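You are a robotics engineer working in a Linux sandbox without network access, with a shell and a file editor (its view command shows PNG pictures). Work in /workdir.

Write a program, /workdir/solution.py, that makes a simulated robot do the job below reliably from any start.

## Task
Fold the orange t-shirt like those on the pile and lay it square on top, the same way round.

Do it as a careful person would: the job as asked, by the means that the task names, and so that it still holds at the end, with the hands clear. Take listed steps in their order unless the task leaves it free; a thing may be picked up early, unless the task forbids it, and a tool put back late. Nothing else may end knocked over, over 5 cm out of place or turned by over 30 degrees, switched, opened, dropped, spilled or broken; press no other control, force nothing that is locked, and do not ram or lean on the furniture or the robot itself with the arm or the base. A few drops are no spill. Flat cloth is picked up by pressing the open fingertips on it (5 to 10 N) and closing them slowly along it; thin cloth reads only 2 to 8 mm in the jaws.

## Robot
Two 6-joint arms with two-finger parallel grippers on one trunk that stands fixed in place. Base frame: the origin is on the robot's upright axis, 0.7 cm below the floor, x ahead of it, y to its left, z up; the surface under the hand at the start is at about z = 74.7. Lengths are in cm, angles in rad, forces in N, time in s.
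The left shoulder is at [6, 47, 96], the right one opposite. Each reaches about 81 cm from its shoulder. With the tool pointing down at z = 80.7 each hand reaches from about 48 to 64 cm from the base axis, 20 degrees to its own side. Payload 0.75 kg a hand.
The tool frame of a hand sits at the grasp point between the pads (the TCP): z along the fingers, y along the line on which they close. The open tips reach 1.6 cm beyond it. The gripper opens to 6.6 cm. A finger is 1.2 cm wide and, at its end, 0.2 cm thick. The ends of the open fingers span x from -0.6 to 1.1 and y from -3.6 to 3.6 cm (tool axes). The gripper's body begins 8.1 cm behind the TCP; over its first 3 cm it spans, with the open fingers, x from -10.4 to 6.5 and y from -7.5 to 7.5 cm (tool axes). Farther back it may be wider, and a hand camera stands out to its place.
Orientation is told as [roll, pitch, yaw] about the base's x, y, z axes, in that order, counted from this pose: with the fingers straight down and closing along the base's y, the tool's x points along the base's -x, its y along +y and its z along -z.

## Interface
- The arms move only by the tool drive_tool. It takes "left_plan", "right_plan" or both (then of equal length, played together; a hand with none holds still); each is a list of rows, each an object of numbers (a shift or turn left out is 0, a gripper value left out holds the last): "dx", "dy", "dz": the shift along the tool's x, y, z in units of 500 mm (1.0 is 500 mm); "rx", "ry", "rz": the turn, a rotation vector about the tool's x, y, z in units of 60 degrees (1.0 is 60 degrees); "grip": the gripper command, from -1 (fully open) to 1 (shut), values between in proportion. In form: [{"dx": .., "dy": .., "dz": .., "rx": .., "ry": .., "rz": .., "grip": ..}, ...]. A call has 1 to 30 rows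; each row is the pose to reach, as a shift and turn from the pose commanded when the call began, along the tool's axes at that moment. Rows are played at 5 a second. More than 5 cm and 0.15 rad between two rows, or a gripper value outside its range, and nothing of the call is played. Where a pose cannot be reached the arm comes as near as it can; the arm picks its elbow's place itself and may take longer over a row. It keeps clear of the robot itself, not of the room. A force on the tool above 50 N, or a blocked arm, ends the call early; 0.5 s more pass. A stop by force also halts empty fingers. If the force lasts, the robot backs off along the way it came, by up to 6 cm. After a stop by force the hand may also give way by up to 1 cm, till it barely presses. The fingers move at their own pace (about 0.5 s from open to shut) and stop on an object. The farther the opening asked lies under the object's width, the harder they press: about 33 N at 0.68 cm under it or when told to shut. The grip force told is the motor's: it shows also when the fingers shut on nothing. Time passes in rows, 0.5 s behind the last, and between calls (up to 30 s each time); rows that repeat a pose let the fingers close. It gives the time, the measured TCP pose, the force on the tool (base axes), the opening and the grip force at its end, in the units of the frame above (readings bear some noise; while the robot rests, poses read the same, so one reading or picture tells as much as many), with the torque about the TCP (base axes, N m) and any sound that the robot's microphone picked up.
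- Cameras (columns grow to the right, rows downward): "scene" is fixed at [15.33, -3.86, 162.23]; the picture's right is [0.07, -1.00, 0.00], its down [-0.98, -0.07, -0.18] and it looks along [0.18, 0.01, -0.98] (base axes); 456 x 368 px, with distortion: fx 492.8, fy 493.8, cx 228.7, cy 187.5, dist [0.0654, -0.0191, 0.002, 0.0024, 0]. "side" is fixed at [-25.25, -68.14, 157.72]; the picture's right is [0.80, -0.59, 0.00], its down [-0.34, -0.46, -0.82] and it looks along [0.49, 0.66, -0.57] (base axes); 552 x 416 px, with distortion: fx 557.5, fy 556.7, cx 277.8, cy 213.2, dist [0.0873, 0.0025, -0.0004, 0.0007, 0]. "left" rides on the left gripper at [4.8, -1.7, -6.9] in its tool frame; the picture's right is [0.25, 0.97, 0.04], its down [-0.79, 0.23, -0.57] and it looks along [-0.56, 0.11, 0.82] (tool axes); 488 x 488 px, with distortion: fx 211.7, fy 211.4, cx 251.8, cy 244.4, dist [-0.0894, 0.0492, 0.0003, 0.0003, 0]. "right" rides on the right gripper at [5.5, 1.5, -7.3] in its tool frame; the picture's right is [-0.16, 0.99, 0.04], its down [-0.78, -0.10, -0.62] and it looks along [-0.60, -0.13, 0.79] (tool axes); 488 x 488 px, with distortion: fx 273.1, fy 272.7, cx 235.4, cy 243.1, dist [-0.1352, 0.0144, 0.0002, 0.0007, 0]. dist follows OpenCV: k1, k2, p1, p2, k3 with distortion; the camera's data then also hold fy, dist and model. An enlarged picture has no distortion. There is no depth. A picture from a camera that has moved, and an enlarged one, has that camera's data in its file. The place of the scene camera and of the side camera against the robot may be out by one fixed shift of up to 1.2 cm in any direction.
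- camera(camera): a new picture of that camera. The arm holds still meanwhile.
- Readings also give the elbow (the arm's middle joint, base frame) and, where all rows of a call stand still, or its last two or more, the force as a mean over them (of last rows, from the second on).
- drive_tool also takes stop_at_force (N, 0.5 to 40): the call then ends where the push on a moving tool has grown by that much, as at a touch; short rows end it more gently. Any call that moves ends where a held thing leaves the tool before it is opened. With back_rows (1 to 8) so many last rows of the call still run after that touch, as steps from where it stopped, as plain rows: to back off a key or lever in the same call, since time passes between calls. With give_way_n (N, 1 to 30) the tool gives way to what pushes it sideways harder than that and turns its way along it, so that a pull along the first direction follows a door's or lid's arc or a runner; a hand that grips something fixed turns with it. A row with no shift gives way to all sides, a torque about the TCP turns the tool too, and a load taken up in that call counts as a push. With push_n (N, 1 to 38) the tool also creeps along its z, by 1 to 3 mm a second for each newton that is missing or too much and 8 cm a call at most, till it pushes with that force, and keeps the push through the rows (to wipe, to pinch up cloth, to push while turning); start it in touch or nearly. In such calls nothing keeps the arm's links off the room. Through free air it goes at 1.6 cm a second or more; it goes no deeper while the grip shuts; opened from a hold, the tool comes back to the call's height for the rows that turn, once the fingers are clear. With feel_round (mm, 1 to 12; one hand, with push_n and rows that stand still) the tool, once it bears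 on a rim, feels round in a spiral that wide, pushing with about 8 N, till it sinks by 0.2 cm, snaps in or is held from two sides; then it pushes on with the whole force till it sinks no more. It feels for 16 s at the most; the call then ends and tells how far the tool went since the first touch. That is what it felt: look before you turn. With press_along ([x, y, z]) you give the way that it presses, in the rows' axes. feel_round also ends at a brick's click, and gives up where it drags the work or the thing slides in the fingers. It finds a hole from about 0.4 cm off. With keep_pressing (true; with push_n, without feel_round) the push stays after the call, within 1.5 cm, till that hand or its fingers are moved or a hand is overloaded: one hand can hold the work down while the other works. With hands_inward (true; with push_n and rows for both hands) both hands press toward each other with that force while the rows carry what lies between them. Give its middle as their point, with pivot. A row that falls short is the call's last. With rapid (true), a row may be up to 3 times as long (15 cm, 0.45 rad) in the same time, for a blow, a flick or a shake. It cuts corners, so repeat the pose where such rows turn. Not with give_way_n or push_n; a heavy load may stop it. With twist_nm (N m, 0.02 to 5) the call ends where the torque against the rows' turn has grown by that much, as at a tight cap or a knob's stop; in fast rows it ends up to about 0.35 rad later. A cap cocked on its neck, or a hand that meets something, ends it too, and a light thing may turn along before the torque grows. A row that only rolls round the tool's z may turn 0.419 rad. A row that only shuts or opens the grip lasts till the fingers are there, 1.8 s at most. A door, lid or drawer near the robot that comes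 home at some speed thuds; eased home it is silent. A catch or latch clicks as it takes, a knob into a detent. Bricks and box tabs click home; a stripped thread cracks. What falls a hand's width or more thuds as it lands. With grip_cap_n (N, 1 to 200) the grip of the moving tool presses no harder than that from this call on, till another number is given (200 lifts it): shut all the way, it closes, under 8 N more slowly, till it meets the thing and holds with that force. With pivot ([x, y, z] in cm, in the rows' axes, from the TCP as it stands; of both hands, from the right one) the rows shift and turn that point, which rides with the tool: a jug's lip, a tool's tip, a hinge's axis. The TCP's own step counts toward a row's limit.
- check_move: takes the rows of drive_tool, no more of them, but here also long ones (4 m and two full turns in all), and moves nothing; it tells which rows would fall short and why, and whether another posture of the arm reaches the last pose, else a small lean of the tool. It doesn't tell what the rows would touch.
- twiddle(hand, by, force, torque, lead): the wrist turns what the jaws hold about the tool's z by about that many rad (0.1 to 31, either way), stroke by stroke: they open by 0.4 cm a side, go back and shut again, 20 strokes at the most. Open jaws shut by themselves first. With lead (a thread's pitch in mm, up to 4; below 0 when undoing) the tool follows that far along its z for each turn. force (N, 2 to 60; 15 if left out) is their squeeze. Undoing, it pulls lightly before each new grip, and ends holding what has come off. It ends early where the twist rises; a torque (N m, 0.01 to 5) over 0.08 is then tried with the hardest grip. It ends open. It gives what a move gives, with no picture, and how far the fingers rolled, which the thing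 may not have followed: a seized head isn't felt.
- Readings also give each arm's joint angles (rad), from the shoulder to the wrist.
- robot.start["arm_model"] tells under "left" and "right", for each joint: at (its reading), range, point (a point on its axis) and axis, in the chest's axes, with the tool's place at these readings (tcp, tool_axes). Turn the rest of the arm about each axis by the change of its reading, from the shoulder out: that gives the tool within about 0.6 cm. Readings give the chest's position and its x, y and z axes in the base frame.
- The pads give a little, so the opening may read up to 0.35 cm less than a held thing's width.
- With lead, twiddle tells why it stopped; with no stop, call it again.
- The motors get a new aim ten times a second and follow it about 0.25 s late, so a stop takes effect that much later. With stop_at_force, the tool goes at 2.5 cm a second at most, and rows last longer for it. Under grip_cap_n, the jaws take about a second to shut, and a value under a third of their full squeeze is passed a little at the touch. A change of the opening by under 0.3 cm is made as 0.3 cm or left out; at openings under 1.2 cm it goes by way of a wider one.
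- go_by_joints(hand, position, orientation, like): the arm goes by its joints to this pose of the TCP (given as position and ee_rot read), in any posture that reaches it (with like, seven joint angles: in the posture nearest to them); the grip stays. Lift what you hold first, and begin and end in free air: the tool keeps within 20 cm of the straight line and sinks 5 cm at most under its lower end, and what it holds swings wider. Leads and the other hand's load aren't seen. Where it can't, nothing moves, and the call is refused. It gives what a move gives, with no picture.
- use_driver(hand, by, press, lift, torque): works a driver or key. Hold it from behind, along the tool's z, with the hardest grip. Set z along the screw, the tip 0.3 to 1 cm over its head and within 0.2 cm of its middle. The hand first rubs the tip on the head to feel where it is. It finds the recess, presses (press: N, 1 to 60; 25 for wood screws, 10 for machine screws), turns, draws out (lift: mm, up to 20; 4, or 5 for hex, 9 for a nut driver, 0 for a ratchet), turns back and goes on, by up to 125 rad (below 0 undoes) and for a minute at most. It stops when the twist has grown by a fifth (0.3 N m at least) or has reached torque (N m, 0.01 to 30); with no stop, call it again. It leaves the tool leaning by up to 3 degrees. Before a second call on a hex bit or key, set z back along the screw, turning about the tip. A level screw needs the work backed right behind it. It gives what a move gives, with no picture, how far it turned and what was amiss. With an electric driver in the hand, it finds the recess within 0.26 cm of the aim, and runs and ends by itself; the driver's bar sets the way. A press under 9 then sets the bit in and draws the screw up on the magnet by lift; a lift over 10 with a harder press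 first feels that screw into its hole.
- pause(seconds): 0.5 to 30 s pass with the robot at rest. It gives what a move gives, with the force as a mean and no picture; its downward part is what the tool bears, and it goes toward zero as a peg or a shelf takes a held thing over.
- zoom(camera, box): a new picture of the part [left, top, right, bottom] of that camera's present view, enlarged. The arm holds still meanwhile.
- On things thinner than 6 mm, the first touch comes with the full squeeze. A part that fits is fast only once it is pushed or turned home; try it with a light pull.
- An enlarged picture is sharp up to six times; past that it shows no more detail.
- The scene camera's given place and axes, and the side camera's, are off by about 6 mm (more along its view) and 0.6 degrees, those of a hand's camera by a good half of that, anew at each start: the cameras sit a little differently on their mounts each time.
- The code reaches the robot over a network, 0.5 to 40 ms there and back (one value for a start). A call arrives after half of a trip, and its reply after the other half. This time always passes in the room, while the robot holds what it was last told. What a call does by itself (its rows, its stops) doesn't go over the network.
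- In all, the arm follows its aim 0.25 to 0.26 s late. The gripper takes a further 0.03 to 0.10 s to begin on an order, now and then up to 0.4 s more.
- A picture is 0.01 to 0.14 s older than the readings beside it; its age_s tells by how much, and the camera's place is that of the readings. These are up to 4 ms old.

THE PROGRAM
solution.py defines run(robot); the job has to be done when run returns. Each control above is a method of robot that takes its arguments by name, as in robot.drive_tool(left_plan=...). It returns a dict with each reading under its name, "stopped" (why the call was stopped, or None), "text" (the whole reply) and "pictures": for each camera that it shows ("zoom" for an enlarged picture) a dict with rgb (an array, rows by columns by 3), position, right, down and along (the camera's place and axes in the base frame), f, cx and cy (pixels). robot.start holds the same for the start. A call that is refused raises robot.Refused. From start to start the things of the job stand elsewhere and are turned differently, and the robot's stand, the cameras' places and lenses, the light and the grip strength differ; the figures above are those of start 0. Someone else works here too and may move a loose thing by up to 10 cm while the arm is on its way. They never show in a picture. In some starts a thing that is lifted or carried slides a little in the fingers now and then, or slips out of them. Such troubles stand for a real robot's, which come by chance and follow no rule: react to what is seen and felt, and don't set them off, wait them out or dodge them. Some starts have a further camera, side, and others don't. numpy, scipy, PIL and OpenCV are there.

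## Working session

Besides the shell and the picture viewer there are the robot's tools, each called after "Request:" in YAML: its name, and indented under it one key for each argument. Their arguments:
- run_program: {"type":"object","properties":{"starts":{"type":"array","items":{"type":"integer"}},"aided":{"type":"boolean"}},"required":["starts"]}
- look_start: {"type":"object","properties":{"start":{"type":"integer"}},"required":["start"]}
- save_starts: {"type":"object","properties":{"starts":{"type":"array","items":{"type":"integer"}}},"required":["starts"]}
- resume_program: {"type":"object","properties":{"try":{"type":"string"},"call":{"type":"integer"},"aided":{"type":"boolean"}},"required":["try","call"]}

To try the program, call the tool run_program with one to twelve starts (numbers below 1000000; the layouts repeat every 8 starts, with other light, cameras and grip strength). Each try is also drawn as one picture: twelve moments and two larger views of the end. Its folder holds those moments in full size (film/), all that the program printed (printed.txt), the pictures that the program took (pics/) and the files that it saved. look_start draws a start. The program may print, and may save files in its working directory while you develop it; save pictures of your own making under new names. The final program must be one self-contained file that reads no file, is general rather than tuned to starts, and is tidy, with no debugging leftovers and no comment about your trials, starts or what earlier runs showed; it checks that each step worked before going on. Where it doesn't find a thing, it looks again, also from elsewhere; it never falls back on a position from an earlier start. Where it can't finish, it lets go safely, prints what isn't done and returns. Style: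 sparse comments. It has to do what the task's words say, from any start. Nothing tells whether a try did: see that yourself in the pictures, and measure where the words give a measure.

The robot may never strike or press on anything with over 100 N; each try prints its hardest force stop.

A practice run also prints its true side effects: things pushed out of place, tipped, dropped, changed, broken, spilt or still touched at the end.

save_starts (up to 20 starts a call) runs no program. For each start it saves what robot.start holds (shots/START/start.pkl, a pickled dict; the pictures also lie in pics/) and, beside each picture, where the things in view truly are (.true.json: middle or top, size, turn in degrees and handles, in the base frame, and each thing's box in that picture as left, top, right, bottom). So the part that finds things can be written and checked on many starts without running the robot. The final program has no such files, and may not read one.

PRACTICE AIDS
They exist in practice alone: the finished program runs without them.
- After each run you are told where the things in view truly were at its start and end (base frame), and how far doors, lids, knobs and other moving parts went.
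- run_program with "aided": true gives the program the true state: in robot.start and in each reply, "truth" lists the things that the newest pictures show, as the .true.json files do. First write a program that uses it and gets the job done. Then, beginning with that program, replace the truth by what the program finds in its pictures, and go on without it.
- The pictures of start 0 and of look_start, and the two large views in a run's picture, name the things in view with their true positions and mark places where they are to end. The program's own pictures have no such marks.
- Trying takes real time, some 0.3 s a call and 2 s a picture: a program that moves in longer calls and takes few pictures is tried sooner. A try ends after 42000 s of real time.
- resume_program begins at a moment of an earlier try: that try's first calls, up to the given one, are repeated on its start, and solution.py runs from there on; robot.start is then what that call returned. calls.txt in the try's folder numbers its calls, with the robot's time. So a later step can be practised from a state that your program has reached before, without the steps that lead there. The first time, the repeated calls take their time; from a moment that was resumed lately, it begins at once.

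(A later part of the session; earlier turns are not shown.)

```bash
cd /workdir/dev; cat main.py; cat stack.py
```

```text
STEPS = 60
TIME_FOR_RETRIES, TIME_FOR_A_TRY = 22000, 7000


class Job(Stacker):
    def __init__(self, robot):
        super().__init__(robot)
        self.lead = None
        self.hem_lays, self.fresh = 0, True
        self.deadline = time.monotonic() + TIME_FOR_RETRIES

    def insist(self, step, *arguments):
        """Repeat a step whose pinch came up empty."""
        for _ in range(2):
            try:
                return step(*arguments)
            except Missed:
                log('MISSED')  #D
                self.release()
        return step(*arguments)

    def lies_ready(self, sight, body):
        hem = body.pose.world(HEM_MIDDLE)
        collar_free = body.slopes.mean() - 2 * max(0, body.lacking.max() - 1) > 3.2 - self.hem_lays
        return (body.fit > .88 and body.spans.min() > 18.5 and collar_free and not sight.face_up
                and abs(body.pose.angle) < .15 and abs(hem[1]) < 3.5 and abs(body.pose.world([-17, 0])[1]) < 4
                and -3 < hem[0] - self.hem_line < 2.5)

    def unfold(self, sight, body):
        """Take the hem corners if they lie free, else the cuffs, else any tip; begin anew if the hem has not helped."""
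        sides = find_sides(sight) if sight.area > 650 else []
        if self.hem_lays > 2:
            body, sides, self.lead = None, [], None
        ring = outline(sight.mask)
        hems = [body.hems] if body and body.fit > .85 else []
        cuffs = [body.cuffs] if body and body.fit > .72 and body.spans.min() > 21 else []
        cuffs += [(s.cuff, ring[np.argmax(distance(ring, s.hem))]) for s in sides if distance(ring, s.hem).max() > 46]
        log('SIDES', [(s.sign, round(np.degrees(s.pose.angle)), s.cuff.round().tolist(), s.hem.round().tolist(), False) for s in sides], 'up', sight.face_up)  #D

        def take(pairs):
            return any(distance(*tips) > 20 and self.take_tips(sight, sorted(tips, key=lambda tip: -tip[1])) for tips in pairs)
        lays, self.hem_lays = self.hem_lays, 0
        if take(hems):
            log('DO open_out')  #D
            wrong_face = sight.face_up and abs(body.pose.angle) < 1.2 and sight.area > 1350
            self.open_out(wrong_face)
            self.hem_lays = 1 if wrong_face else lays + 1
        elif take(cuffs):
            log('DO lay_taut')  #D
            self.lay_taut()
        else:
            log('DO loosen')  #D
            self.loosen(sight, sides)
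        self.misses, self.fresh = [], True

    def advance(self, sight):
        """Take the shirt one step on; True once it lies on the pile."""
        body = find_body(sight) if sight.area > 750 else None
        if body: log('BODY', body.pose.world(HEM_MIDDLE), round(np.degrees(wrap(body.pose.angle))), 'fit %.2f surplus %d' % (body.fit, body.surplus), body.spans, body.lacking, body.slopes, sight.face_up)  #D
        if not (body and self.fresh and self.lies_ready(sight, body)):
            self.unfold(sight, body)
            return False
        log('DO fold')  #D
        self.fresh = False
        for hand, height in zip(self.hands, (2, 2.5)):
            self.fold_sleeve(hand, sight, body.pose, height)
        self.insist(self.fold_corners, body.pose)
        self.lay_on_pile(self.insist(self.fold_hem, body.pose))
        self.tidy()
        log('PASSED')  #D
        return True

    def fold_onto_pile(self):
        sight = self.survey()
        for _ in range(STEPS):
            try:
                if self.advance(self.make_room(sight)):
                    return
            except (Setback, self.robot.Refused) as trouble:
                log('SETBACK', trouble)  #D
                self.release()
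                self.lead = None
                if self.covered:
                    expect(time.monotonic() < self.deadline, trouble, Failed)
                    self.clear_pile()
            if time.monotonic() > self.deadline + TIME_FOR_A_TRY:
                break
            sight = self.look('open')
        raise Failed('the shirt is not folded')

    def attempt(self, step):
        try:
            step()
        except (Failed, Setback, self.robot.Refused) as trouble:
            print('Not done:', trouble)
            log('FAILED', trouble)  #D
            self.release()
        except Exception: import traceback; log(traceback.format_exc()); print(traceback.format_exc()[-150:])  #D


def run(robot):
    job = Job(robot)
    job.attempt(job.fold_onto_pile)
    if job.home:
        job.attempt(job.return_pile)
    job.park(job.hands)
    log('DONE'); job.pile and job.snap('end', 'scene', at(job.pile.centre, job.z + 7), 34)  #D
    pickle.dump(TRACK, open('track.pkl', 'wb')); log('real', time.time() - T0)  #D
TIME_FOR_RETRIES, TIME_FOR_A_TRY = 3000, 2200  #D
GYRATION = 7.7
HOLDS = 5.5, 7, 6.2
WAIST = -8, -6, -4
SCOOP_DEPTH, SCOOP_BITE = 4, 3.2
ROCK = .44
SCOOP_LEAN = 1.05
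PUSH_TILTS = (*np.arange(.4, .9, .02), *np.arange(.38, .08, -.02))


class Top:
    """What a round of views shows on and round the pile, in the pile's frame."""

    def __init__(self, bench, views, pile=None):
        register(views[1:], bench.known, bench.z, .01, rough=False)
        self.views, self.pile, self.table = views, pile or bench.pile, bench.top
        self.level = bench.z + self.pile.height + 2
        self.half = np.array([self.pile.length, self.pile.width]) / 2
        self.heights, self.inside = relief(views, bench.z, self.pile.pose), (self.half - abs(PATCH)).min(-1)

    @property
    def roughness(self):
        return np.std((self.heights - ndimage.gaussian_filter(self.heights, 10))[self.inside > 4])

    def silhouette(self, views):
        for view in views:
            view.classify(self.level, self.table)
        return self.pile.pose.local(GRID[morph(Sight(views, self.level, polygon(self.pile.corners())).mask, cv2.MORPH_OPEN, .8)])

    def waist(self, view):
        """How far cloth goes to the left and to the right at the waist; NaN where the picture ends before it does."""
        along, across = self.silhouette([view]).T
        sides = np.array([side * np.mean([np.max(side * across[abs(along - place) < .3], initial=0) for place in WAIST]) for side in (1, -1)])
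        shown = [sample(view.seen * 1., self.pile.pose.world([[place, beyond] for place in WAIST])).min() > .5 for beyond in sides + 2 * APART]
        return np.where(shown, sides, np.nan)

    def print_in(self, views):
        """How far the print lies ahead of its due place and to the left of it, and its turn; NaN for what no view shows."""
        for view in views:
            view.classify(self.level + 1, self.table)
        found = np.ma.masked_invalid([find_print(view, self.pile) for view in views])
        return np.ma.median(found, 0).filled(np.nan) + [PRINT_OFFSET, 0, 0]


class Stacker(Folder):
    """Bringing the pile to where both hands reach it, laying the folded shirt on it and pushing it back."""

    def packet(self, sight, pose):
        """Pose of the folded shirt's middle, and its length."""
        pose = Pose(*middle(sight.mask), pose.angle)
        places = np.arange(-7, 8)
        for _ in range(2):
            sides, ends = sight.sides_at(pose, places), sight.ends_at(pose, places, 0)
            skew = (np.polyfit(places, sides.mean(1), 1)[0] - np.polyfit(places, ends[:, 1], 1)[0]) / 2
            pose = pose.shifted(0, sides.mean(), skew)
        length, widths = np.percentile(ends[:, 0], 80) - ends[:, 1].mean(), sides[:, 0] - sides[:, 1] - abs(pose.axes[0, 1])
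        log('packet', pose.origin, np.degrees(pose.angle), 'size %.1f %.1f' % (length, widths.mean()), 'fill %.2f' % (sight.area / length / widths.mean()), ends.T[:, ::2].round(1).tolist(), sides.T[:, ::2].round(1).tolist(), self.tee and (self.tee['corners'], self.tee['top_z'] - self.z))  #D
        expect(abs(length - 1 - self.pile.length) < 3 and -3.1 < widths.mean() - self.pile.width < 2.7
               and .85 < sight.area / length / widths.mean() < 1.06, 'the shirt is not folded to size')
        return pose.shifted(ends[:, 1].mean() + length / 2), length

    def push_course(self, goal):
        """Poses of the pile on an arc towards the goal, and the pose, in the pile's frame, of the fingers that drive it so."""
        pile = self.pile
        shift = distance(goal.origin, pile.centre)
        spin = np.clip(wrap(goal.angle - pile.angle), -.09 * shift, .09 * shift)
        poses, course, curvature = pile.pose.arc(goal.origin, spin)
        way, across = frame(course)
        lines = np.outer(np.array([-2.9, 2.9]) - GYRATION ** 2 * curvature, across)
        depths = (np.array([pile.length, pile.width]) / 2 + np.sign(way) * lines) / np.maximum(abs(way), 1e-6)
        contacts = lines - np.outer(depths.min(1), way)
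        return poses, Pose(*contacts.mean(0), heading(contacts[1] - contacts[0]) - np.pi / 2)

    def push_route(self, hand, poses, fingers):
        """Poses of the hand for as much of that course as it can reach."""
        route = []
        flip = abs(wrap(poses[len(poses) // 2].angle + fingers.angle - hand.outward(self.pile.centre))) > 1.9
        for pose, gap in [(poses[0], 2.8), *((pose, -.4) for pose in poses)]:
            spot, yaw = at(pose.world(fingers.world([-gap, 0])), self.z + 1.4), pose.angle + fingers.angle
            rot = hand.first_to_reach([spot], (upright(yaw, tilt) @ turn(flip * np.pi * UP) for tilt in PUSH_TILTS))
            if rot is None:
                break
            route.append((spot - TIP * rot[:, 2], rot))
        return route

    def push_pile(self, goal, whole=False):
        """Push low against the pile's side with the open fingers, as far as one hand can; False if none can."""
        poses, fingers = self.push_course(goal)
        hand, route = max(((h, self.push_route(h, poses, fingers)) for h in self.hands), key=lambda choice: len(choice[1]))
        log('push', self.pile.centre, round(np.degrees(self.pile.angle)), 'to', goal.origin, round(np.degrees(goal.angle)), 'fingers', fingers.origin, round(np.degrees(fingers.angle)), len(poses), hand.name, len(route) - 1)  #D
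        if len(route) <= (len(poses) if whole else min(len(poses), 3)):
            return False
        (start, rot), *route = route
        self.rig.move({hand: [(at(start, self.z + 26), upright(hand.outward(start)), OPEN), (start + 13 * UP, rot), (start + 3 * UP, rot)]}, rest=1)
        self.rig.steer({hand: (start, rot)})
        self.rig.move({hand: [(pos + hand.lag * UP, rot) for pos, rot in route]})
        self.rig.steer({hand: route[-1]})
        back = hand.pos - hand.lag * [1, 1, 0] - at(3.5 * frame(poses[len(route) - 1].angle + fingers.angle)[0], -1)
        self.rig.move({hand: [(back, None), (back + 15 * UP, None)]})
        self.pile = self.pile.moved(poses[len(route) - 1])
        return True

    def slide_pile(self, goal):
        pile = self.pile
        beyond = Pose(*goal.origin + 2.5 * unit(goal.origin - pile.centre), goal.angle + .1 * wrap(goal.angle - pile.angle))
        self.slide(self.right, [pile.pose, beyond], pile.height + 2 * self.covered, 4)
        self.pile = pile.moved(goal)

    def make_room(self, sight):
        """Slide the pile aside if it stands where the shirt is to be spread."""
        for _ in range(3):
            if self.pile_edge < -28.5:
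                break
            self.slide_pile(Pose(max(self.pile.centre[0], self.near_edge(-30, -50) + 13), -43, 0))
            sight = self.look('room', PILE_STATIONS)
        return sight

    def pile_at(self, pose, within, angle):
        return distance(pose.origin, self.pile.centre) < within and abs(wrap(pose.angle - self.pile.angle)) < angle

    def return_pile(self):
        """Bring the pile back to where it stood; where no hand reaches all the way, the left passes it to the right."""
        for _ in range(6):
            if self.pile_at(self.home, 2.2, .3):
                break
            x, y = self.pile.centre
            pushed = self.covered and distance(self.home.origin, self.pile.centre) > 1.5 and (
                self.push_pile(self.home, whole=y > -18) or (y > -20 and self.push_pile(Pose(min(x, 40), -22.5, 0))))
            if not pushed:
                if self.covered and self.pile_at(self.home, 4.5, .45):
                    break
                self.slide_pile(self.home)
            self.look('pushed', PILE_STATIONS)
        log('home', self.home.origin, np.degrees(self.home.angle))  #D
        expect(self.pile_at(self.home, 4.5, .45), 'the pile is not back in its place', Failed)

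    def tow(self, pose, goal, spin):
        """Draw the folded shirt along an arc by its leading edge, so that it turns without wrinkling."""
        poses, course, curvature = pose.arc(goal, spin)
        aside = np.clip(-GYRATION ** 2 * curvature, -6.3, 6.3)
        spot = np.array([np.sqrt(7 ** 2 - aside ** 2), aside]) @ frame(course)
        poses.append(poses[-1].shifted(*pose.local(poses[1].origin), poses[1].angle - pose.angle))
        log('tow', pose.origin, round(np.degrees(pose.angle)), 'to', goal, round(np.degrees(pose.angle + spin)), 'spot', spot, len(poses))  #D
        self.slide(self.left, [p.shifted(*spot) for p in poses], 2.2, 3)
        return poses[-2]

    def bring_together(self, pose):
        """Slide the folded shirt, its open end towards the robot, and the pile side by side."""
        place = Pose(max(self.near_edge(12, 34) + 13, 40), 20.5, np.pi)
        stand = Pose(max(self.near_edge(-5, -32) + 12.5, 40), -16, 0)
        for _ in range(7):
            sight = self.look('packet', PILE_STATIONS if self.pile.centre[1] < -20 else ())
            pose, length = self.packet(sight, pose)
            spin = wrap(place.angle - pose.angle + 1) - 1
            shirt_there, pile_there = distance(pose.origin, place.origin) < 3.2 and abs(spin) < .25, self.pile_at(stand, 2.5, .2)
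            if shirt_there and pile_there:
                return sight, pose, length
            if spin < -2.1:
                pose = self.tow(pose, place.world([-12, 0]), spin + np.pi / 2)
            elif not shirt_there:
                pose = self.tow(pose, place.origin, spin)
            if not pile_there:
                self.slide_pile(stand)
        raise Setback('the shirt and the pile could not be brought together')

    def holding(self, pose, ahead, span, height, flip=0, gap=0, lean=1):
        """Poses of both hands, pointing at each other across a line ahead of the pose and rolled about it by flip.

        The span and the height are those of their lower fingertips."""
        poses = {}
        for hand in self.hands:
            rot = turn(-hand.side * lean * at(pose.axes[0], 0)) @ upright(pose.angle + hand.side * flip)
            tip = TIP * rot[:, 2] - (gap / 2 + .3) * np.sign(rot[2, 1]) * rot[:, 1]
            poses[hand] = at(pose.world([ahead, hand.side * span / 2]), self.z + height) - tip, rot
        return poses

    def scoop(self, grip, width):
        """Work a finger under either side of the folded shirt and shut the jaws.

        If a hand has not got all layers, they draw back and False is given."""
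        start, under, span = width + 4.5, width - 2 * SCOOP_DEPTH, width - 2 * SCOOP_BITE
        above = self.holding(grip, 0, start + 3, 13, 0, JAWS, SCOOP_LEAN)
        expect(self.rig.move({h: [(pos, rot, OPEN), (pos - 9 * UP, rot)] for h, (pos, rot) in above.items()}, rest=3),
               'an arm could not get to the cloth')
        free = {h: h.force[2] for h in self.hands}
        self.rig.steer(self.holding(grip, 0, start, 1.2, 0, JAWS, SCOOP_LEAN), rest=3)
        give = {h: h.lag + .8 * UP for h in self.hands}
        free = {h: max(free[h], h.force[2]) for h in self.hands}

        def stage(span, height=0, gap=JAWS, lean=SCOOP_LEAN, rock=0):
            return {h: (pos + give[h], rot @ turn(h.side * rock * UP), opening(gap))
                    for h, (pos, rot) in self.holding(grip, 0, span, height, 0, gap, lean).items()}

        def follow(*stages, **options):
            self.rig.move({h: [stage[h] for stage in stages] for h in self.hands}, step=.8, **options)
            log('tips', [(grip.local(h.lower_tip[:2]).round(1).tolist(), round(float(h.lower_tip[2] - self.z), 2), round(float(h.force[2] - free[h]), 1)) for h in self.hands])  #D

        def skim(apart, least, most, rounds):
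            """Lower or raise the fingertips till they rest lightly on the table."""
            for _ in range(rounds):
                pushes = {h: h.force[2] - free[h] for h in self.hands}
                for hand, push in pushes.items():
                    give[hand][2] += -.22 if push < least else np.clip((push - 3) / 25, -.1, .4)
                if all(least <= push < most for push in pushes.values()):
                    break
                follow(stage(apart), rest=2)
        skim(start, 2.5, 8, 14)

        # Rocking lets the cloth climb the fingers instead of being pushed along.
        rocks = ROCK * np.array([1, -1, 1, -1, 0])
        spans = np.linspace(start, under, 6)
        for last, apart in zip(spans, spans[1:]):
            follow(*(stage(s, rock=rock) for s, rock in zip(np.linspace(last, apart, len(rocks)), rocks)), rapid=True)
            skim(apart, -np.inf, 12, 4)
        self.peek('slid', True)  #D
        follow(stage(span, .3, 3, .95), *[stage(span, 1.3, 0, .85)] * 2)
        self.peek('shut', True)  #D
        if all(h.gap > .45 for h in self.hands):
            return True
        log('MISSED')  #D
        follow(stage(span, .3, 3, .95), stage(span + 2, .3), stage(start + 2, .3))
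        return False

    def pick_up(self, pose):
        """Lift the folded shirt by its shoulders; gives its length and width, how much of it hangs down, and the hands' span."""
        for hold in HOLDS:
            sight, pose, length = self.bring_together(pose)
            self.bare = Top(self, sight.views)
            held = np.median(sight.ends_at(pose, range(-7, 8), 0)[:, 0]) - hold
            sides = sight.sides_at(pose, held + np.arange(-1, 2)).mean(0)
            grip, drop, span = pose.shifted(held, sides.mean(), np.pi), length / 2 + held, np.ptp(sides) - 2 * SCOOP_BITE - .2
            log('held', held, sides)  #D
            if self.scoop(grip, np.ptp(sides)):
                self.carry(self.holding(grip, 0, span, 6, .5), step=1.5)
                self.carry(self.holding(grip, 7, span, 15, 1.3), self.holding(grip, 8, span, drop + 12, 1.6), step=2)
                log('span', span, distance(*(h.fingertips for h in self.hands)))  #D
                return length, np.ptp(sight.sides_at(pose, WAIST).mean(0)), drop, span
        raise Setback('the hands do not get all layers of the folded shirt')

    def drape(self, end, span, drop):
        """Hang the shirt before the pile's edge and draw it over, till the hands stand at the end pose."""
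        top, front = self.pile.height, -self.pile.length / 2 - 2 - self.pile.pose.local(end.origin)[0]
        self.carry(self.holding(end, front, span, top + drop + 5, 1.6), step=2.5)
        self.rig.steer(self.holding(end, front, span, top + drop - 4, 1.6), step=2, rest=1)
        for ahead, height, flip in ((-9, drop - 4, 1.9), (-3, drop - 9, 2.3), (0, 1.8, 2.6)):
            self.check_hold(self.hands)
            self.rig.steer(self.holding(end, ahead, span, top + height, flip), 1 + (ahead == 0), step=1.5)

        # With no strain left in the arms, neither jerks the shirt aside when the other lets go.
        self.carry({h: (at(h.seen_pos, h.pos[2]), None) for h in self.hands})

    def misplacement(self, width):
        """How far the held shirt lies ahead, how far to the left at its waist and at its collar, and its turn."""
        view = self.glance('lain').views[0]
        before, now = self.bare.waist(self.bare.views[0]), self.bare.waist(view)
        *offset, spin = self.bare.print_in([view]) + [.4, 0, -.02]
        ahead, aside = np.nan_to_num(offset)
        bounds = np.where(abs(now) > abs(before) - .6, now - (width + .6) * APART, np.nan)
        jutting = abs(now) > abs(before) + .4
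        waist = bounds[jutting].mean() if jutting.any() else np.fmax(np.fmin(.8 * aside, bounds[0]), bounds[1])
        log('MISPLACED lime', np.array([*offset, spin]), 'waist %.1f' % waist, 'sides', before, now, 'bounds', bounds, jutting)  #D
        spin = np.nan_to_num(spin, nan=-waist / 14)
        return ahead, waist, aside + PRINT_TO_COLLAR * spin, spin

    def unhand(self, end, span):
        """Draw the fingers out from under the shirt, each while the other hand keeps it in place."""
        def place(hand, ahead, wider, height, flip, gap=0):
            return self.holding(end, ahead, span + wider, self.pile.height + height, flip, gap)[hand]

        def draw_out(hand):
            (opened, rot), (out, _) = place(hand, 0, 0, 1.3, 2.8, 3), place(hand, 3, 13, 2, 2.8, 3)
            self.rig.move({hand: [(opened + hand.lag, rot, opening(3)), (None, None), (out + hand.lag, rot)]}, step=1)
            self.peek('left', True)  #D
        left, right = self.hands
        draw_out(left)
        self.rig.move({left: [place(left, 0, 15, 10, 2.6), (*place(left, -2, -4, 8, 2.6), SHUT), place(left, -2, -4, 5, 2.6)]})
        self.rig.steer({left: place(left, -2, -4, .3, 2.6)}, 1, step=1.5)
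        draw_out(right)
        self.rig.move({h: [place(h, -2, wider, 10, 2.6), place(h, -5, 16, 18, 1)] for h, wider in ((left, -4), (right, 16))})

    def lay_on_pile(self, pose):
        """The shirt hangs from its shoulders; drawn over the pile, it comes to lie face up."""
        length, width, drop, span = self.pick_up(pose)
        self.covered, pile = True, self.pile
        self.carry(self.holding(pile.pose, -pile.length / 2 - 2, span, pile.height + drop + 5, 1.6), step=2.5)
        span = distance(*(h.lower_tip for h in self.hands))
        log('span', span)  #D
        aim = np.array([drop - length / 2 - 1.2, 0, -.06])
        for slack in (1, 1.2, 1.5, np.inf):
            end = pile.pose.shifted(*aim)
            log('AIM', aim)  #D
            self.drape(end, span, drop)
            ahead, waist, collar, spin = self.misplacement(width)
            if np.all(np.abs([ahead, waist, collar, spin]) < slack * np.array([1.1, 1.1, 1.7, .12])):
                break
            self.carry(*(self.holding(end, back, span, pile.height + height, flip)
                         for back, height, flip in ((-4, drop - 6, 2.1), (-10, drop + 4, 1.6))), step=2)
            swing = np.clip(aim[2] - .8 * spin, -.3, .2) - aim[2]
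            aim -= ahead, .6 * (waist - 12 * swing) + .4 * (collar + 2 * swing), -swing
        self.unhand(end, span)

    def smooth(self, ahead, aside):
        """Stroke the laid shirt from its middle to both sides with the shut fingers, farther towards `aside`."""
        def places(span, height, shift=0):
            return self.holding(self.bare.pile.pose.shifted(0, shift), ahead, span, self.pile.height + height)
        self.rig.move({h: [(pos + 10 * UP, rot, SHUT), (pos, rot)] for h, (pos, rot) in places(6, 6).items()}, rest=1)
        self.rig.steer(places(6, 1), step=1.5)
        stages = [places(span - abs(aside), height, aside) for span, height in ((13, 1), (18, 3), (19, 12))]
        self.rig.move({h: [(stage[h][0] + h.lag, stage[h][1]) for stage in stages] for h in self.hands}, step=1)

    def inspect(self):
        return Top(self, self.look('top').views, self.bare.pile)

    def tidy(self):
        """Smooth the laid shirt where it needs it, and make sure that it lies like those below it."""
        now = self.inspect()
        for place in (4, -3):
            _, aside, spin = np.nan_to_num(now.print_in(now.views))
            if now.roughness < .21:
                break
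            try: self.check_top(now)  #D
            except Setback as e: log('PRE', e)  #D
            self.smooth(place, np.clip(-.7 - aside - (place + PRINT_OFFSET) * spin, -2.2, 2.2))
            now = self.inspect()
        self.check_top(now)

    def check_top(self, now):
        cloth, (ahead, aside, spin) = now.silhouette(now.views), now.print_in(now.views)
        thin, thick = np.percentile((now.heights - self.bare.heights)[now.inside > 2.8], [3, 99])
        S = cloth; log('CHECK', S.max(0) - now.half, -S.min(0) - now.half, np.array([ahead, aside, spin, aside + 12 * spin]), np.array([thin, thick, now.roughness]))  #D
        spin = np.nan_to_num(spin)
        expect(np.hypot(ahead, aside) < 2.5, 'the print does not lie as on the pile')
        expect(abs(spin) < .19 and abs(aside + PRINT_TO_COLLAR * spin) < 2.8, 'the shirt does not lie square')
        expect(np.all(abs(cloth) < now.half + 2.3) and np.all(np.ptp(cloth, axis=0) < 2 * now.half + 3.2), 'the shirt sticks out from the pile')
        expect(np.all(cloth[:, 0] < ahead + now.half[0] + 2.2), 'the hem sticks out beyond the collar')
        expect(.5 < thin and thick < 6.8 and now.roughness < .3, 'the shirt does not lie evenly')

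    def clear_pile(self):
        """Lift a badly laid shirt off the pile again, by an edge."""
        hand, bare = self.right, self.bare
        for way in np.array([[1, 0], [0, -1], [0, 1]] * 2):
            now = self.inspect()
            load = now.heights - np.maximum(bare.heights, bare.pile.height - .5) > 1
            log('load', load[bare.inside > 2].mean())  #D
            if load[bare.inside > 2].mean() < .1:
                self.covered = False
                return
            core = PATCH.reshape(-1, 2)[np.argmax(ndimage.distance_transform_edt(load & (bare.inside > 0)))]
            behind, aside = np.moveaxis((core - PATCH) @ frame(heading(way)).T, -1, 0)
            edge = behind[~load & (behind > 0) & (abs(aside) < .5)].min(initial=14)
            spot = at(bare.pile.pose.world(core - (edge - 1.7) * way), self.z + bare.pile.height + .6)
            pos, rot = hand.touching(spot, upright(bare.pile.angle + np.pi / 2 * way[0]))
            self.rig.move({hand: [(pos + 14 * UP, rot, OPEN), (pos + 5 * UP, rot)]}, rest=1)
            self.rig.steer({hand: (pos, rot)}, 1, step=1.5)
            self.rig.move({hand: [(None, None, opening(gap)) for gap in (5, 3.5, 2, 0, 0)]})
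            if THIN < hand.gap < 1.6:
                self.rig.move({hand: [(pos + 14 * UP, rot)]}, step=2)
                self.snap('lifted', 'side' if 'side' in self.robot.start['pictures'] else 'scene', spot + [5, 0, 3], 44)  #D
            self.release()
        raise Failed('the shirt does not lie neatly on the pile')
```

```bash
cd /workdir/dev; cat motion.py job.py
```

```text
import pickle  #D
import time
from itertools import permutations

import cv2
import numpy as np
from scipy import ndimage
from scipy.optimize import least_squares
from scipy.spatial.transform import Rotation as Rot

DOWN = np.diag([-1., 1., -1.])
UP = np.array([0., 0., 1.])
OPEN, SHUT = -1., 1.
HAND_LENGTH, ARM_REACH, TIP, JAWS = 20., 59.3, 1.6, 6.6
BODY = np.array([[x, side * y, z] for x, y in ((-10.4, 2.5), (6.5, 2.5), (-2, 7.5), (2, 7.5)) for side in (1, -1) for z in (-8.1, -11.1)])
FLANKS = np.array([[6.5, 0, -8.1], [-10.4, 0, -8.1], [0, 7.5, -8.1], [0, -7.5, -8.1]])
ROBOT_FRONT = 18.4
LOG = open('log.txt', 'w'); TRACK = []; T0 = time.time()  #D
def log(*a): print(*a, file=LOG, flush=True)  #D
np.set_printoptions(precision=2, suppress=True, linewidth=200)  #D


def unit(v):
    v = np.asarray(v, float)
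    return v / max(np.linalg.norm(v), 1e-9)


def distance(a, b):
    return np.linalg.norm(np.subtract(a, b), axis=-1)


def heading(v):
    return np.arctan2(v[1], v[0])


def wrap(a, period=2 * np.pi):
    return (a + period / 2) % period - period / 2


def turn(vector):
    return Rot.from_rotvec(vector).as_matrix()


def at(xy, z):
    return np.array([xy[0], xy[1], z], float)


def upright(yaw, tilt=0):
    """The fingers down, closing across the heading yaw, and tilted towards that heading."""
    return turn(yaw * UP) @ turn([0, -tilt, 0]) @ DOWN


def opening(gap):
    return 1 - 2 * gap / JAWS


def between(a, b, step, angle):
    """Evenly spaced rows that lead from row a to row b."""
    spins = {h: Rot.from_matrix(b[h][1] @ a[h][1].T).as_rotvec() for h in a}
    count = int(np.ceil(max(max(1, distance(a[h][0], b[h][0]) / step, np.linalg.norm(spins[h]) / angle) for h in a)))
    return [{h: (a[h][0] + t * (b[h][0] - a[h][0]), turn(t * spins[h]) @ a[h][1], a[h][2] + t * (b[h][2] - a[h][2])) for h in a}
            for t in np.arange(1, count + 1) / count]


class Hand:
    def __init__(self, name, start):
        self.name = name
        self.side = 1 if name == 'left' else -1
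        self.shoulder = np.array(start['chest position']) + start['arm_model'][name]['point'][1]
        self.grip = OPEN
        self.read(start)
        self.pos, self.rot = self.seen_pos, self.seen_rot
        self.adrift = True

    def read(self, reply):
        self.seen_pos = np.array(reply[self.name + '_position'], float)
        self.seen_rot = Rot.from_euler('xyz', reply[self.name + '_ee_rot']).as_matrix() @ DOWN
        self.gap = reply[self.name + '_finger_gap']
        self.roll = self.side * reply[self.name + '_joint angles'][-1]
        self.force = np.array(reply[self.name + '_contact_force'], float)

    @property
    def yaw(self):
        return heading(self.rot[:, 1]) - np.pi / 2

    @property
    def lag(self):
        return self.pos - self.seen_pos

    @property
    def fingertips(self):
        return self.seen_pos + TIP * self.seen_rot[:, 2]

    @property
    def lower_tip(self):
        return self.fingertips - np.copysign(self.gap / 2 + .3, self.seen_rot[2, 1]) * self.seen_rot[:, 1]

    @property
    def unrolled(self):
        """The present orientation, with the wrist's last joint turned back from near its end."""
        return self.rot @ turn((self.roll - np.clip(self.roll, -.8, .8)) * UP)

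    def order(self, pos, rot, grip):
        shift = self.rot.T @ (pos - self.pos) / 50
        spin = Rot.from_matrix(self.rot.T @ rot).as_rotvec() / (np.pi / 3)
        return dict(zip(('dx', 'dy', 'dz', 'rx', 'ry', 'rz', 'grip'), map(float, [*shift, *spin, np.clip(grip, OPEN, SHUT)])))

    def outward(self, pos):
        return heading(np.asarray(pos)[:2] - self.shoulder[:2])

    def stretch(self, pos, rot):
        """Distance of the wrist from the shoulder; more where the shoulder or the wrist would bend too far."""
        wrist = pos - HAND_LENGTH * rot[..., 2] - self.shoulder
        length, flat = np.linalg.norm(wrist, axis=-1), np.linalg.norm(wrist[..., :2], axis=-1)
        rise, elbow = np.arcsin(wrist[..., 2] / length), np.arccos(np.minimum(length / 60, 1))
        lean = np.sum(wrist[..., :2] * rot[..., :2, 2], axis=-1) / flat
        bend = np.arccos(np.clip(lean * np.cos(rise - elbow) + rot[..., 2, 2] * np.sin(rise - elbow), -1, 1))
        return np.maximum(length, ARM_REACH + 10 * np.maximum(.13 - rise - elbow, bend - 2.12))

    def reaching(self, pos, rot, slack=0, beyond=0):
        """rot, leaned away from the shoulder as far as is needed to reach pos."""
        if self.stretch(pos - beyond * rot[:, 2], rot) <= ARM_REACH + slack:
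            return rot
        a = self.outward(pos)
        options = Rot.from_rotvec(np.outer(np.arange(0, 2, .02), [np.sin(a), -np.cos(a), 0])).as_matrix() @ rot
        return options[np.argmin(np.maximum(self.stretch(pos - beyond * options[..., 2], options), ARM_REACH))]

    def touching(self, spot, rot):
        """The pose that brings the fingertips to spot."""
        rot = self.reaching(spot, rot, beyond=TIP)
        return spot - TIP * rot[:, 2], rot

    def first_to_reach(self, spots, rots):
        """The first orientation in which the fingertips get to these spots, with the hand clear of the robot's front."""
        def fits(pos, rot):
            return self.stretch(pos, rot) <= ARM_REACH - .5 and pos[0] + (FLANKS @ rot[0]).min() > ROBOT_FRONT
        return next((rot for rot in rots if all(fits(spot - TIP * rot[:, 2], rot) for spot in spots)), None)

    def pinching(self, spots, way, lean):
        """Orientation that sets both fingertips down there, closing along that way as nearly as reach allows and leaning along it."""
        out = self.outward(spots[0])
        off = wrap(heading(way) + np.pi / 2 - out, np.pi)
        rots = (upright(out + share * off, sign * tilt) for share in (1, .8, .6, .4, .2, 0, -.4, -.8)
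                for tilt in np.arange(0, .4 if share > .5 else .66, .03) for sign in (1, -1))
        return self.first_to_reach(spots, (turn(np.copysign(lean, rot[:2, 1] @ way) * np.cross(rot[:, 1], UP)) @ rot for rot in rots))


class Rig:
    def __init__(self, robot):
        self.robot = robot
        self.hands = self.left, self.right = Hand('left', robot.start), Hand('right', robot.start)
        self.last = robot.start
        self.floor = -np.inf

    def note(self, reply):
        self.last = reply
        for hand in self.hands:
            hand.read(reply)

    def kept_clear(self, pos, rot, grip):
        """The row, moved off the table and off the robot's front."""
        half = JAWS * (1 - grip) / 4 + .3
        tips = np.array([[0, half, TIP], [0, -half, TIP]])
        lowest = pos[2] + min((tips @ rot[2]).min(), (BODY @ rot[2]).min() - 1.5)
        return pos + np.maximum(0, [ROBOT_FRONT - pos[0] - (FLANKS @ rot[0]).min(), 0, self.floor - lowest]), rot, grip

    def play(self, rows, **options):
        """Drive through rows that give (pos, rot, grip) for each hand; False if the robot stopped on the way."""
        for first in range(0, len(rows), 30):
            part = rows[first:first + 30]
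            plans = {hand.name + '_plan': [hand.order(*row[hand]) for row in part] for hand in part[0]}
            t = time.time()  #D
            self.note(self.robot.drive_tool(**plans, **options))
            stopped = self.last['stopped'] or 'out of reach' in self.last['text']
            for hand, end in part[-1].items():
                hand.pos, hand.rot, hand.grip = end
                if stopped:
                    hand.pos, hand.rot, hand.adrift = hand.seen_pos, hand.seen_rot, True
                log('  %s t%.1f (%.0fs) cmd %s err %s F %s gap %.2f %s' % (hand.name[0], self.last['clock'], time.time() - t, hand.pos.round(1), -hand.lag.round(1), hand.force, hand.gap, options or ''))  #D
            TRACK.extend((h.name, [r[h] for r in part], self.last.get(h.name + '_joint angles'), h.seen_pos, h.seen_rot, h.force, dict(options), stopped) for h in part[0])  #D
            extra = [l for l in self.last['text'].split('\n') if l and not l.startswith(('left_', 'right_', 'clock', 'chest', 'left joints', 'right joints')) and 'stops so far' not in l]  #D
            if extra or self.last['stopped']: log('  !', self.last['stopped'], extra)  #D
            if stopped:
                return False
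        return True

    def move(self, routes, step=4.4, rest=0, **options):
        """routes: for each hand a list of (pos, rot[, grip]), None for as before; legs of both hands run in step."""
        rows = [{hand: (hand.pos, hand.rot, hand.grip) for hand in routes}]
        pace = 2.2 if options.get('rapid') else 1
        for leg in zip(*routes.values()):
            goals = {}
            for hand, goal in zip(routes, leg):
                pos, rot, grip = (old if new is None else np.asarray(new, float) for old, new in zip(rows[-1][hand], (*goal, None)))
                goals[hand] = pos, hand.reaching(pos, rot), grip
            for row in between(rows[-1], goals, step, .135 * pace):
                row = {h: self.kept_clear(pos, h.reaching(pos, rot, .3), grip) for h, (pos, rot, grip) in row.items()}
                rows += between(rows[-1], row, 4.9 * pace, .148 * pace)
        return self.play(rows[1:] + rows[-1:] * rest, **options)

    def steer(self, goals, rounds=2, **options):
        """Bring hands to (pos, rot), making up for the give of the joints."""
        for _ in range(rounds):
            self.move({h: [(pos + h.lag, rot)] for h, (pos, rot) in goals.items()}, **options)
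            if all(distance(h.seen_pos, pos) < .4 for h, (pos, _) in goals.items()):
                break

    def settle(self, hand):
        """Make the commanded pose known again after a stop or a push."""
        if hand.adrift:
            angles = Rot.from_matrix(hand.rot @ DOWN.T).as_euler('xyz')
            self.note(self.robot.go_by_joints(hand=hand.name, position=hand.pos.tolist(), orientation=angles.tolist()))
            hand.adrift = False
STATIONS = ((34, 21, 119, -.035), (37.5, 20, 120, .15), (41, 19, 120, .34))
PILE_STATIONS = ((44, 44, 120, .3), (36, 46, 119, 0))
SEARCH_STATIONS = ((54, 36, 118, .45), (48, 13, 116, .4))
FOLDED = Block((0, 0), 0, 21.5, 19.5, 5.6)
THIN = .1
BITE = 3.9
import os, re; VAR = int(np.random.default_rng().integers(1000)); log('VAR', VAR, os.getcwd())  #D


class Failed(Exception):
    """The job cannot be finished."""


class Setback(Exception):
    """A step did not work; the shirt has to be looked at anew."""


class Missed(Setback):
    """A pinch caught nothing; the shirt still lies as it did."""


def expect(condition, trouble, kind=Setback):
    if not condition:
        raise kind(trouble)


class Bench:
    """Looking at the table, and the ways in which the hands handle cloth on it."""

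    def __init__(self, robot):
        self.robot, self.rig = robot, Rig(robot)
        self.hands = self.left, self.right = self.rig.hands
        self.pile, self.home, self.covered, self.misses = None, None, False, []
        self.count = 0; self.truth = {}  #D

    def tiles(self, camera):
        rows, columns = self.robot.start['pictures'][camera]['rgb'].shape[:2]
        w, h = columns // 2 + 6, rows // 2 + 6
        boxes = [[u, v, u + w, v + h] for v in ((0, rows - h) if camera == 'scene' else (0,)) for u in (0, columns - w)]
        replies = [self.robot.zoom(camera=camera, box=box) for box in boxes]
        self.truth.update({(t['name'], round(t['top_z']) if 'folded' in t['name'] else 0): t for r in replies for t in r.get('truth') or []})  #D
        return [reply['pictures']['zoom'] for reply in replies]

    def park(self, hands):
        routes = {}
        for hand in hands:
            raised, home = at(hand.pos, max(hand.pos[2], 100)), np.array([30, 45 * hand.side, 112])
            routes[hand] = [(raised, hand.unrolled), ((raised + home) / 2, upright(hand.outward(raised))), (home, DOWN, OPEN)]
        if not self.rig.move(routes):
            for hand in hands:
                hand.pos, hand.rot = routes[hand][-1][:2]
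        for hand in hands:
            self.rig.settle(hand)

    def shoot(self, further):
        self.truth = {}  #D
        self.park(self.hands)
        views = [View(self.tiles('scene'))]
        for station in STATIONS + further:
            x, y, z, tilt = station
            hands = [self.right] if station in PILE_STATIONS else self.hands
            self.rig.move({h: [((x, y * h.side, z), upright(0, tilt))] for h in hands}, rest=1)
            views += [View(self.tiles(h.name), (h.seen_pos, h.seen_rot)) for h in hands]
        return views

    def survey(self):
        """Line the cameras up, find the table by sight and touch, and find the pile."""
        self.known = views = self.shoot(PILE_STATIONS)
        z, links = register(views, [], 74.7, 2)
        self.table = find_table(views, np.concatenate([pairs[:, 0] for _, _, pairs in links]))
        self.top = polygon(self.table)
        for view in views:
            view.classify(z, self.top)
        self.z = self.touch(views, z)
        log('table z %.2f stereo %.2f' % (self.z, z), self.table.round(0).tolist())  #D
        self.rig.floor = self.z - .6
        links = register(views, [], self.z, .1, rough=False)[1]
        log('links', [sum(len(p) for a, b, p in links if v in (a, b)) for v in views])  #D
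        sight = self.interpret(views, 'survey')
        self.home = self.pile.pose
        return sight

    def touch(self, views, z):
        room = ndimage.distance_transform_edt(self.top & ~np.any([v.cloth for v in views], 0)) / SCALE
        hand = self.left
        spot = GRID.reshape(-1, 2)[np.argmax(np.minimum(room, 10) - .3 * abs(distance(GRID, hand.shoulder[:2]) - 46) - 9 * (GRID[..., 0] < 32))]
        self.rig.move({hand: [(at(spot, z + 20), DOWN), (at(spot, z + TIP + 4), DOWN)]})
        for _ in range(4):
            self.rig.move({hand: [(at(spot, z + TIP - 5), DOWN)]}, step=.5, stop_at_force=6)
            height = hand.seen_pos[2]
            self.rig.move({hand: [(hand.pos - .4 * UP, DOWN)]})
            if hand.seen_pos[2] > height - .25:
                self.rig.move({hand: [(at(spot, z + 20), DOWN)]})
                return height - TIP
        raise Failed('the table was not felt')

    def look(self, tag, further=()):
        views = self.shoot(further)
        for view, known in zip(views, self.known):
            view.error = known.error
        register(views[len(self.known):], self.known, self.z, .01)
        return self.interpret(views, tag)

    def glance(self, tag):
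        """A look with the fixed camera alone, while the hands stay where they are."""
        view = View(self.tiles('scene'))
        view.error = self.known[0].error
        view.classify(self.z, self.top)
        sight = Sight([view], self.z, self.top, self.pile)
        self.dump(sight, tag)  #D
        return sight

    def interpret(self, views, tag):
        for view in views:
            view.classify(self.z, self.top)
        pile = follow_block(views, self.z, self.pile) if self.covered else find_block(views, self.z, FOLDED, self.pile and self.pile.centre)
        if pile and (not self.pile or self.pile.guessed or distance(pile.centre, self.pile.centre) > 1.5 or len(views) >= len(self.known)):
            self.pile = pile
            log('pile', pile.centre, round(np.degrees(pile.angle)), np.array([pile.length, pile.width, pile.height]))  #D
        sight = Sight(views, self.z, self.top, self.pile)
        missing = 'pile' if not self.pile or self.pile.guessed else 'shirt' if sight.area < 100 and not self.covered else None
        if self.pile: self.dump(sight, tag)  #D
        if missing and len(views) <= len(self.known):
            return self.look(tag, PILE_STATIONS + SEARCH_STATIONS)
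        expect(not missing, f'the {missing} was not found', Failed)
        return sight

    def dump(self, sight, tag):  #D
        self.count += 1; V = sight.views  #D
        self.tee = self.truth.get(('orange t-shirt', 0)); t = self.tee or {}  #D
        log('LOOK', self.count, tag, 'area %.0f' % sight.area, t.get('own_corners'), t.get('neck'), t.get('lies_open'), 'real %.0f' % (time.time() - T0))  #D
        slabs = sorted((t for t in self.truth.values() if 'folded' in t['name']), key=lambda t: -t['top_z']); log(' slabs', [t['centre'][:2] for t in slabs])  #D
        if self.covered and slabs and t: P = Pose(*slabs[0]['centre'][:2], self.pile.angle); log(' true', P.local(np.array(t['corners'])[:, :2]).round(1).tolist(), 'pile', P.local(np.array(slabs[0]['corners'])[:, :2]).round(1).tolist(), 'neck', P.local(t['neck'][:2]), 'thick %.1f' % (t['top_z'] - slabs[0]['top_z']))  #D
        pack = [([{k: (cv2.imencode('.jpg', v, [cv2.IMWRITE_JPEG_QUALITY, 96])[1] if k == 'rgb' else v) for k, v in tile.items()} for tile in v.tiles], v.tool, v.error) for v in V]  #D
        pickle.dump(dict(views=pack, z=self.z, table=self.table, pile=self.pile.__dict__, truth=list(self.truth.values()), mask=np.packbits(sight.mask)), open('look%02d_%s.pkl' % (self.count, tag), 'wb'))  #D
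        W = [v.seen * (1 / (1 + (distance(GRID, v.origin[:2]) / (v.origin[2] - self.z) * 3) ** 2)) ** 4 * (v.rgb.max(2) > 40) for v in V]  #D
        im = (sum(v.rgb * w[..., None] for v, w in zip(V, W)) / np.maximum(sum(W), 1e-12)[..., None]).clip(0, 255).astype('u1')  #D
        cv2.imwrite('look%02d_%s.jpg' % (self.count, tag), im[..., ::-1])  #D

    def snap(self, tag, camera, point, size):  #D
        r_ = self.robot.camera(camera=camera); c = r_['pictures'][camera]; d = np.asarray(point) - c['position']; w = d @ c['along']  #D
        u, v, r = c['cx'] + c['f'] * (d @ c['right']) / w, c['cy'] + c['f'] * (d @ c['down']) / w, min(c['f'] * size / 2 / abs(w), 180)  #D
        u, v = np.clip(u, r, c['rgb'].shape[1] - r), np.clip(v, r, c['rgb'].shape[0] - r)  #D
        im = self.robot.zoom(camera=camera, box=[int(u - r), int(v - r), int(u + r), int(v + r)])['pictures']['zoom']['rgb']  #D
        t = next((t for t in r_.get('truth') or [] if 'own_corners' in t), None); t and log(' snap', tag, t['own_corners'], t['neck'], [h.gap for h in self.hands])  #D
        self.count += 1; cv2.imwrite('snap%02d_%s.jpg' % (self.count, tag), (im if camera in ('scene', 'side') else im[::-1, ::-1])[..., ::-1])  #D

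    def watch(self, hand, eye, target):  #D
        d = np.subtract(target, eye); far = distance(hand.pos, eye) > 1  #D
        if far: self.rig.move({hand: [(at(eye, 104), upright(heading(d), .3), OPEN), (eye, upright(heading(d), np.pi / 2 + np.arcsin(unit(d)[2]) - .1))]})  #D

    def peek(self, tag, always=False):  #D
        if always:  #D
            c = (self.left.fingertips + self.right.fingertips) / 2  #D
            self.snap(tag, 'scene', at(c, (c[2] + self.z) / 2), 40)  #D
            for h in self.hands: self.snap(tag, h.name, h.fingertips, 16)  #D
        elif tag in ('hung', 'lifted', 'above', 'half', 'lain'):  #D
            c = (self.left.fingertips + self.right.fingertips) / 2  #D
            self.snap(tag, 'side' if 'side' in self.robot.start['pictures'] else 'scene', at(c, (c[2] + self.z) / 2), 60 if tag in ('hung', 'taut') else 44)  #D

    def near_edge(self, *ys):
        return np.interp(ys, self.table[[0, 3], 1], self.table[[0, 3], 0]).max()

    @property
    def hem_line(self):
        return max(self.near_edge(-14, 14) + 1.5, 26.5)

    @property
    def pile_edge(self):
        return self.pile.corners()[:, 1].max()

    def carry(self, *stages, **options):
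        """Move hands that hold cloth through stages, each of which has a pose for every hand."""
        expect(self.rig.move({h: [stage[h] for stage in stages] for h in stages[0]}, **options), 'an arm could not follow')
        self.check_hold(stages[0])

    def check_hold(self, hands, kind=Setback):
        expect(all(THIN < h.gap < 2.5 for h in hands), 'a hand has no hold of the cloth', kind)

    def pinch_rot(self, hand, spot, way):
        """If reach allows, the sweeping finger touches first and the arm has room to press."""
        for lean, depth in ((.08, 2), (0, 0)):
            rot = hand.pinching([at(xy, self.z - depth) for xy in (spot, spot - 2.6 * way)], way, lean)
            if rot is not None:
                return rot

    def pinch(self, grips, gap=4.6, rots=None, tries=2):
        """grips: for each hand the spot where its fingers are to meet, and the way in which one of them sweeps there."""
        rots, sweeps, above = dict(rots or {}), {}, {}
        for hand, (spot, way) in grips.items():
            rot = rots.setdefault(hand, self.pinch_rot(hand, spot, way))
            log('pinch', hand.name, spot, round(np.degrees(heading(way))), None if rot is None else np.degrees(Rot.from_matrix(rot @ DOWN.T).as_euler('xyz')).round())  #D
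            expect(rot is not None, 'the cloth is out of reach')
            sweeps[hand] = gap / 2 * at(rot[:2, 1] * (1 if rot[:2, 1] @ way > 0 else -1), -abs(rot[2, 1]))
            above[hand] = at(spot, self.z) - sweeps[hand] - (TIP + .9) * rot[:, 2]

        # Coming from behind takes up the joints' friction before the sweep begins.
        behind = {h: above[h] - 2 * unit(at(sweeps[h], 0)) for h in grips}
        routes = {h: [(behind[h] + 14 * UP, rots[h], opening(gap)), (behind[h] + 3.3 * UP, rots[h])] for h in grips}
        self.misses += [spot for spot, _ in grips.values()]
        expect(self.rig.move(routes, rest=1), 'an arm could not get to the cloth')
        self.rig.steer({h: (above[h], rots[h]) for h in grips})
        self.press([{h: (h.pos + t * sweeps[h], h.rot, opening((1 - t) * gap)) for h in grips} for t in (0, 0, *np.linspace(0, 1, 7), 1)], 6)
        empty = {h: (spot + 1.6 * way, way) for h, (spot, way) in grips.items() if h.gap <= THIN}
        self.misses[-len(grips):] = [grips[h][0] for h in empty]
        if empty and tries > 1:
            self.let_go(empty)
            self.pinch(empty, gap, rots, tries - 1)
        self.check_hold(grips, Missed)

    def press(self, rows, force):
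        before = {h: h.seen_pos - h.pos for h in rows[0]}
        if self.rig.play(rows, push_n=force):
            for hand in before:
                hand.pos = hand.pos + hand.rot[:, 2] * (.2 - (hand.lag + before[hand]) @ hand.rot[:, 2])
                hand.adrift = True

    def stroke(self, hand, rows, force):
        """Set the fingertips down and keep them pressed through these rows."""
        pos, rot, grip = rows[0]
        expect(self.rig.move({hand: [(pos + 12 * UP, rot, grip), (pos + 3.5 * UP, rot)]}, rest=1), 'an arm could not get to the cloth')
        self.rig.steer({hand: (pos + .5 * UP, rot)})
        offset = hand.pos - pos - min(.3 * force, 1.2) * UP
        path = [{hand: (hand.pos, hand.rot, hand.grip)}]
        for pos, rot, grip in rows[:1] * 2 + rows:
            path += between(path[-1], {hand: (pos + offset, hand.reaching(pos + offset, rot, .3), grip)}, 4.9, .148)
        self.press(path[:30], force)

    def lift_off(self, hands):
        self.rig.move({h: [(h.pos - at(h.lag, -3), None), (h.pos - at(h.lag, -12), None)] for h in hands}, step=2)

    def slide(self, hand, poses, height, force):
        """Slide folded cloth with the open fingertips, pressed on it and led through these poses."""
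        farthest = max(poses, key=lambda p: distance(p.origin, hand.shoulder[:2]))
        yaw = hand.outward(farthest.origin) - farthest.angle
        stages = [{hand: (at(p.origin, self.z + height + TIP), upright(yaw + p.angle), OPEN)} for p in poses]
        rows = stages[:1] + [row for a, b in zip(stages, stages[1:]) for row in between(a, b, 2, .12)]
        self.stroke(hand, [row[hand] for row in rows], force)
        self.lift_off([hand])

    def let_go(self, hands, gap=4.5):
        self.rig.move({h: [(None, None, opening(gap)), (None, None), (h.pos + 10 * UP, None)] for h in hands})

    def release(self):
        """Open both hands, after setting down what they still carry, away from the pile."""
        holder = next((h for h in self.hands if h.grip > .9 and h.gap > THIN and h.seen_pos[2] > self.z + (5 if self.covered else 16)), None)
        others = [h for h in self.hands if h is not holder]
        self.let_go(others, JAWS)
        self.park(others)
        if holder:
            spot = (42, 26) if holder is self.left else (38, 11)
            rot = upright(holder.outward(spot))
            self.rig.move({holder: [(at(holder.pos, self.z + 45), holder.unrolled), (at(spot, self.z + 45), rot), (at(spot, self.z + 9), rot)]})
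            self.let_go([holder], JAWS)
            self.park([holder])
```

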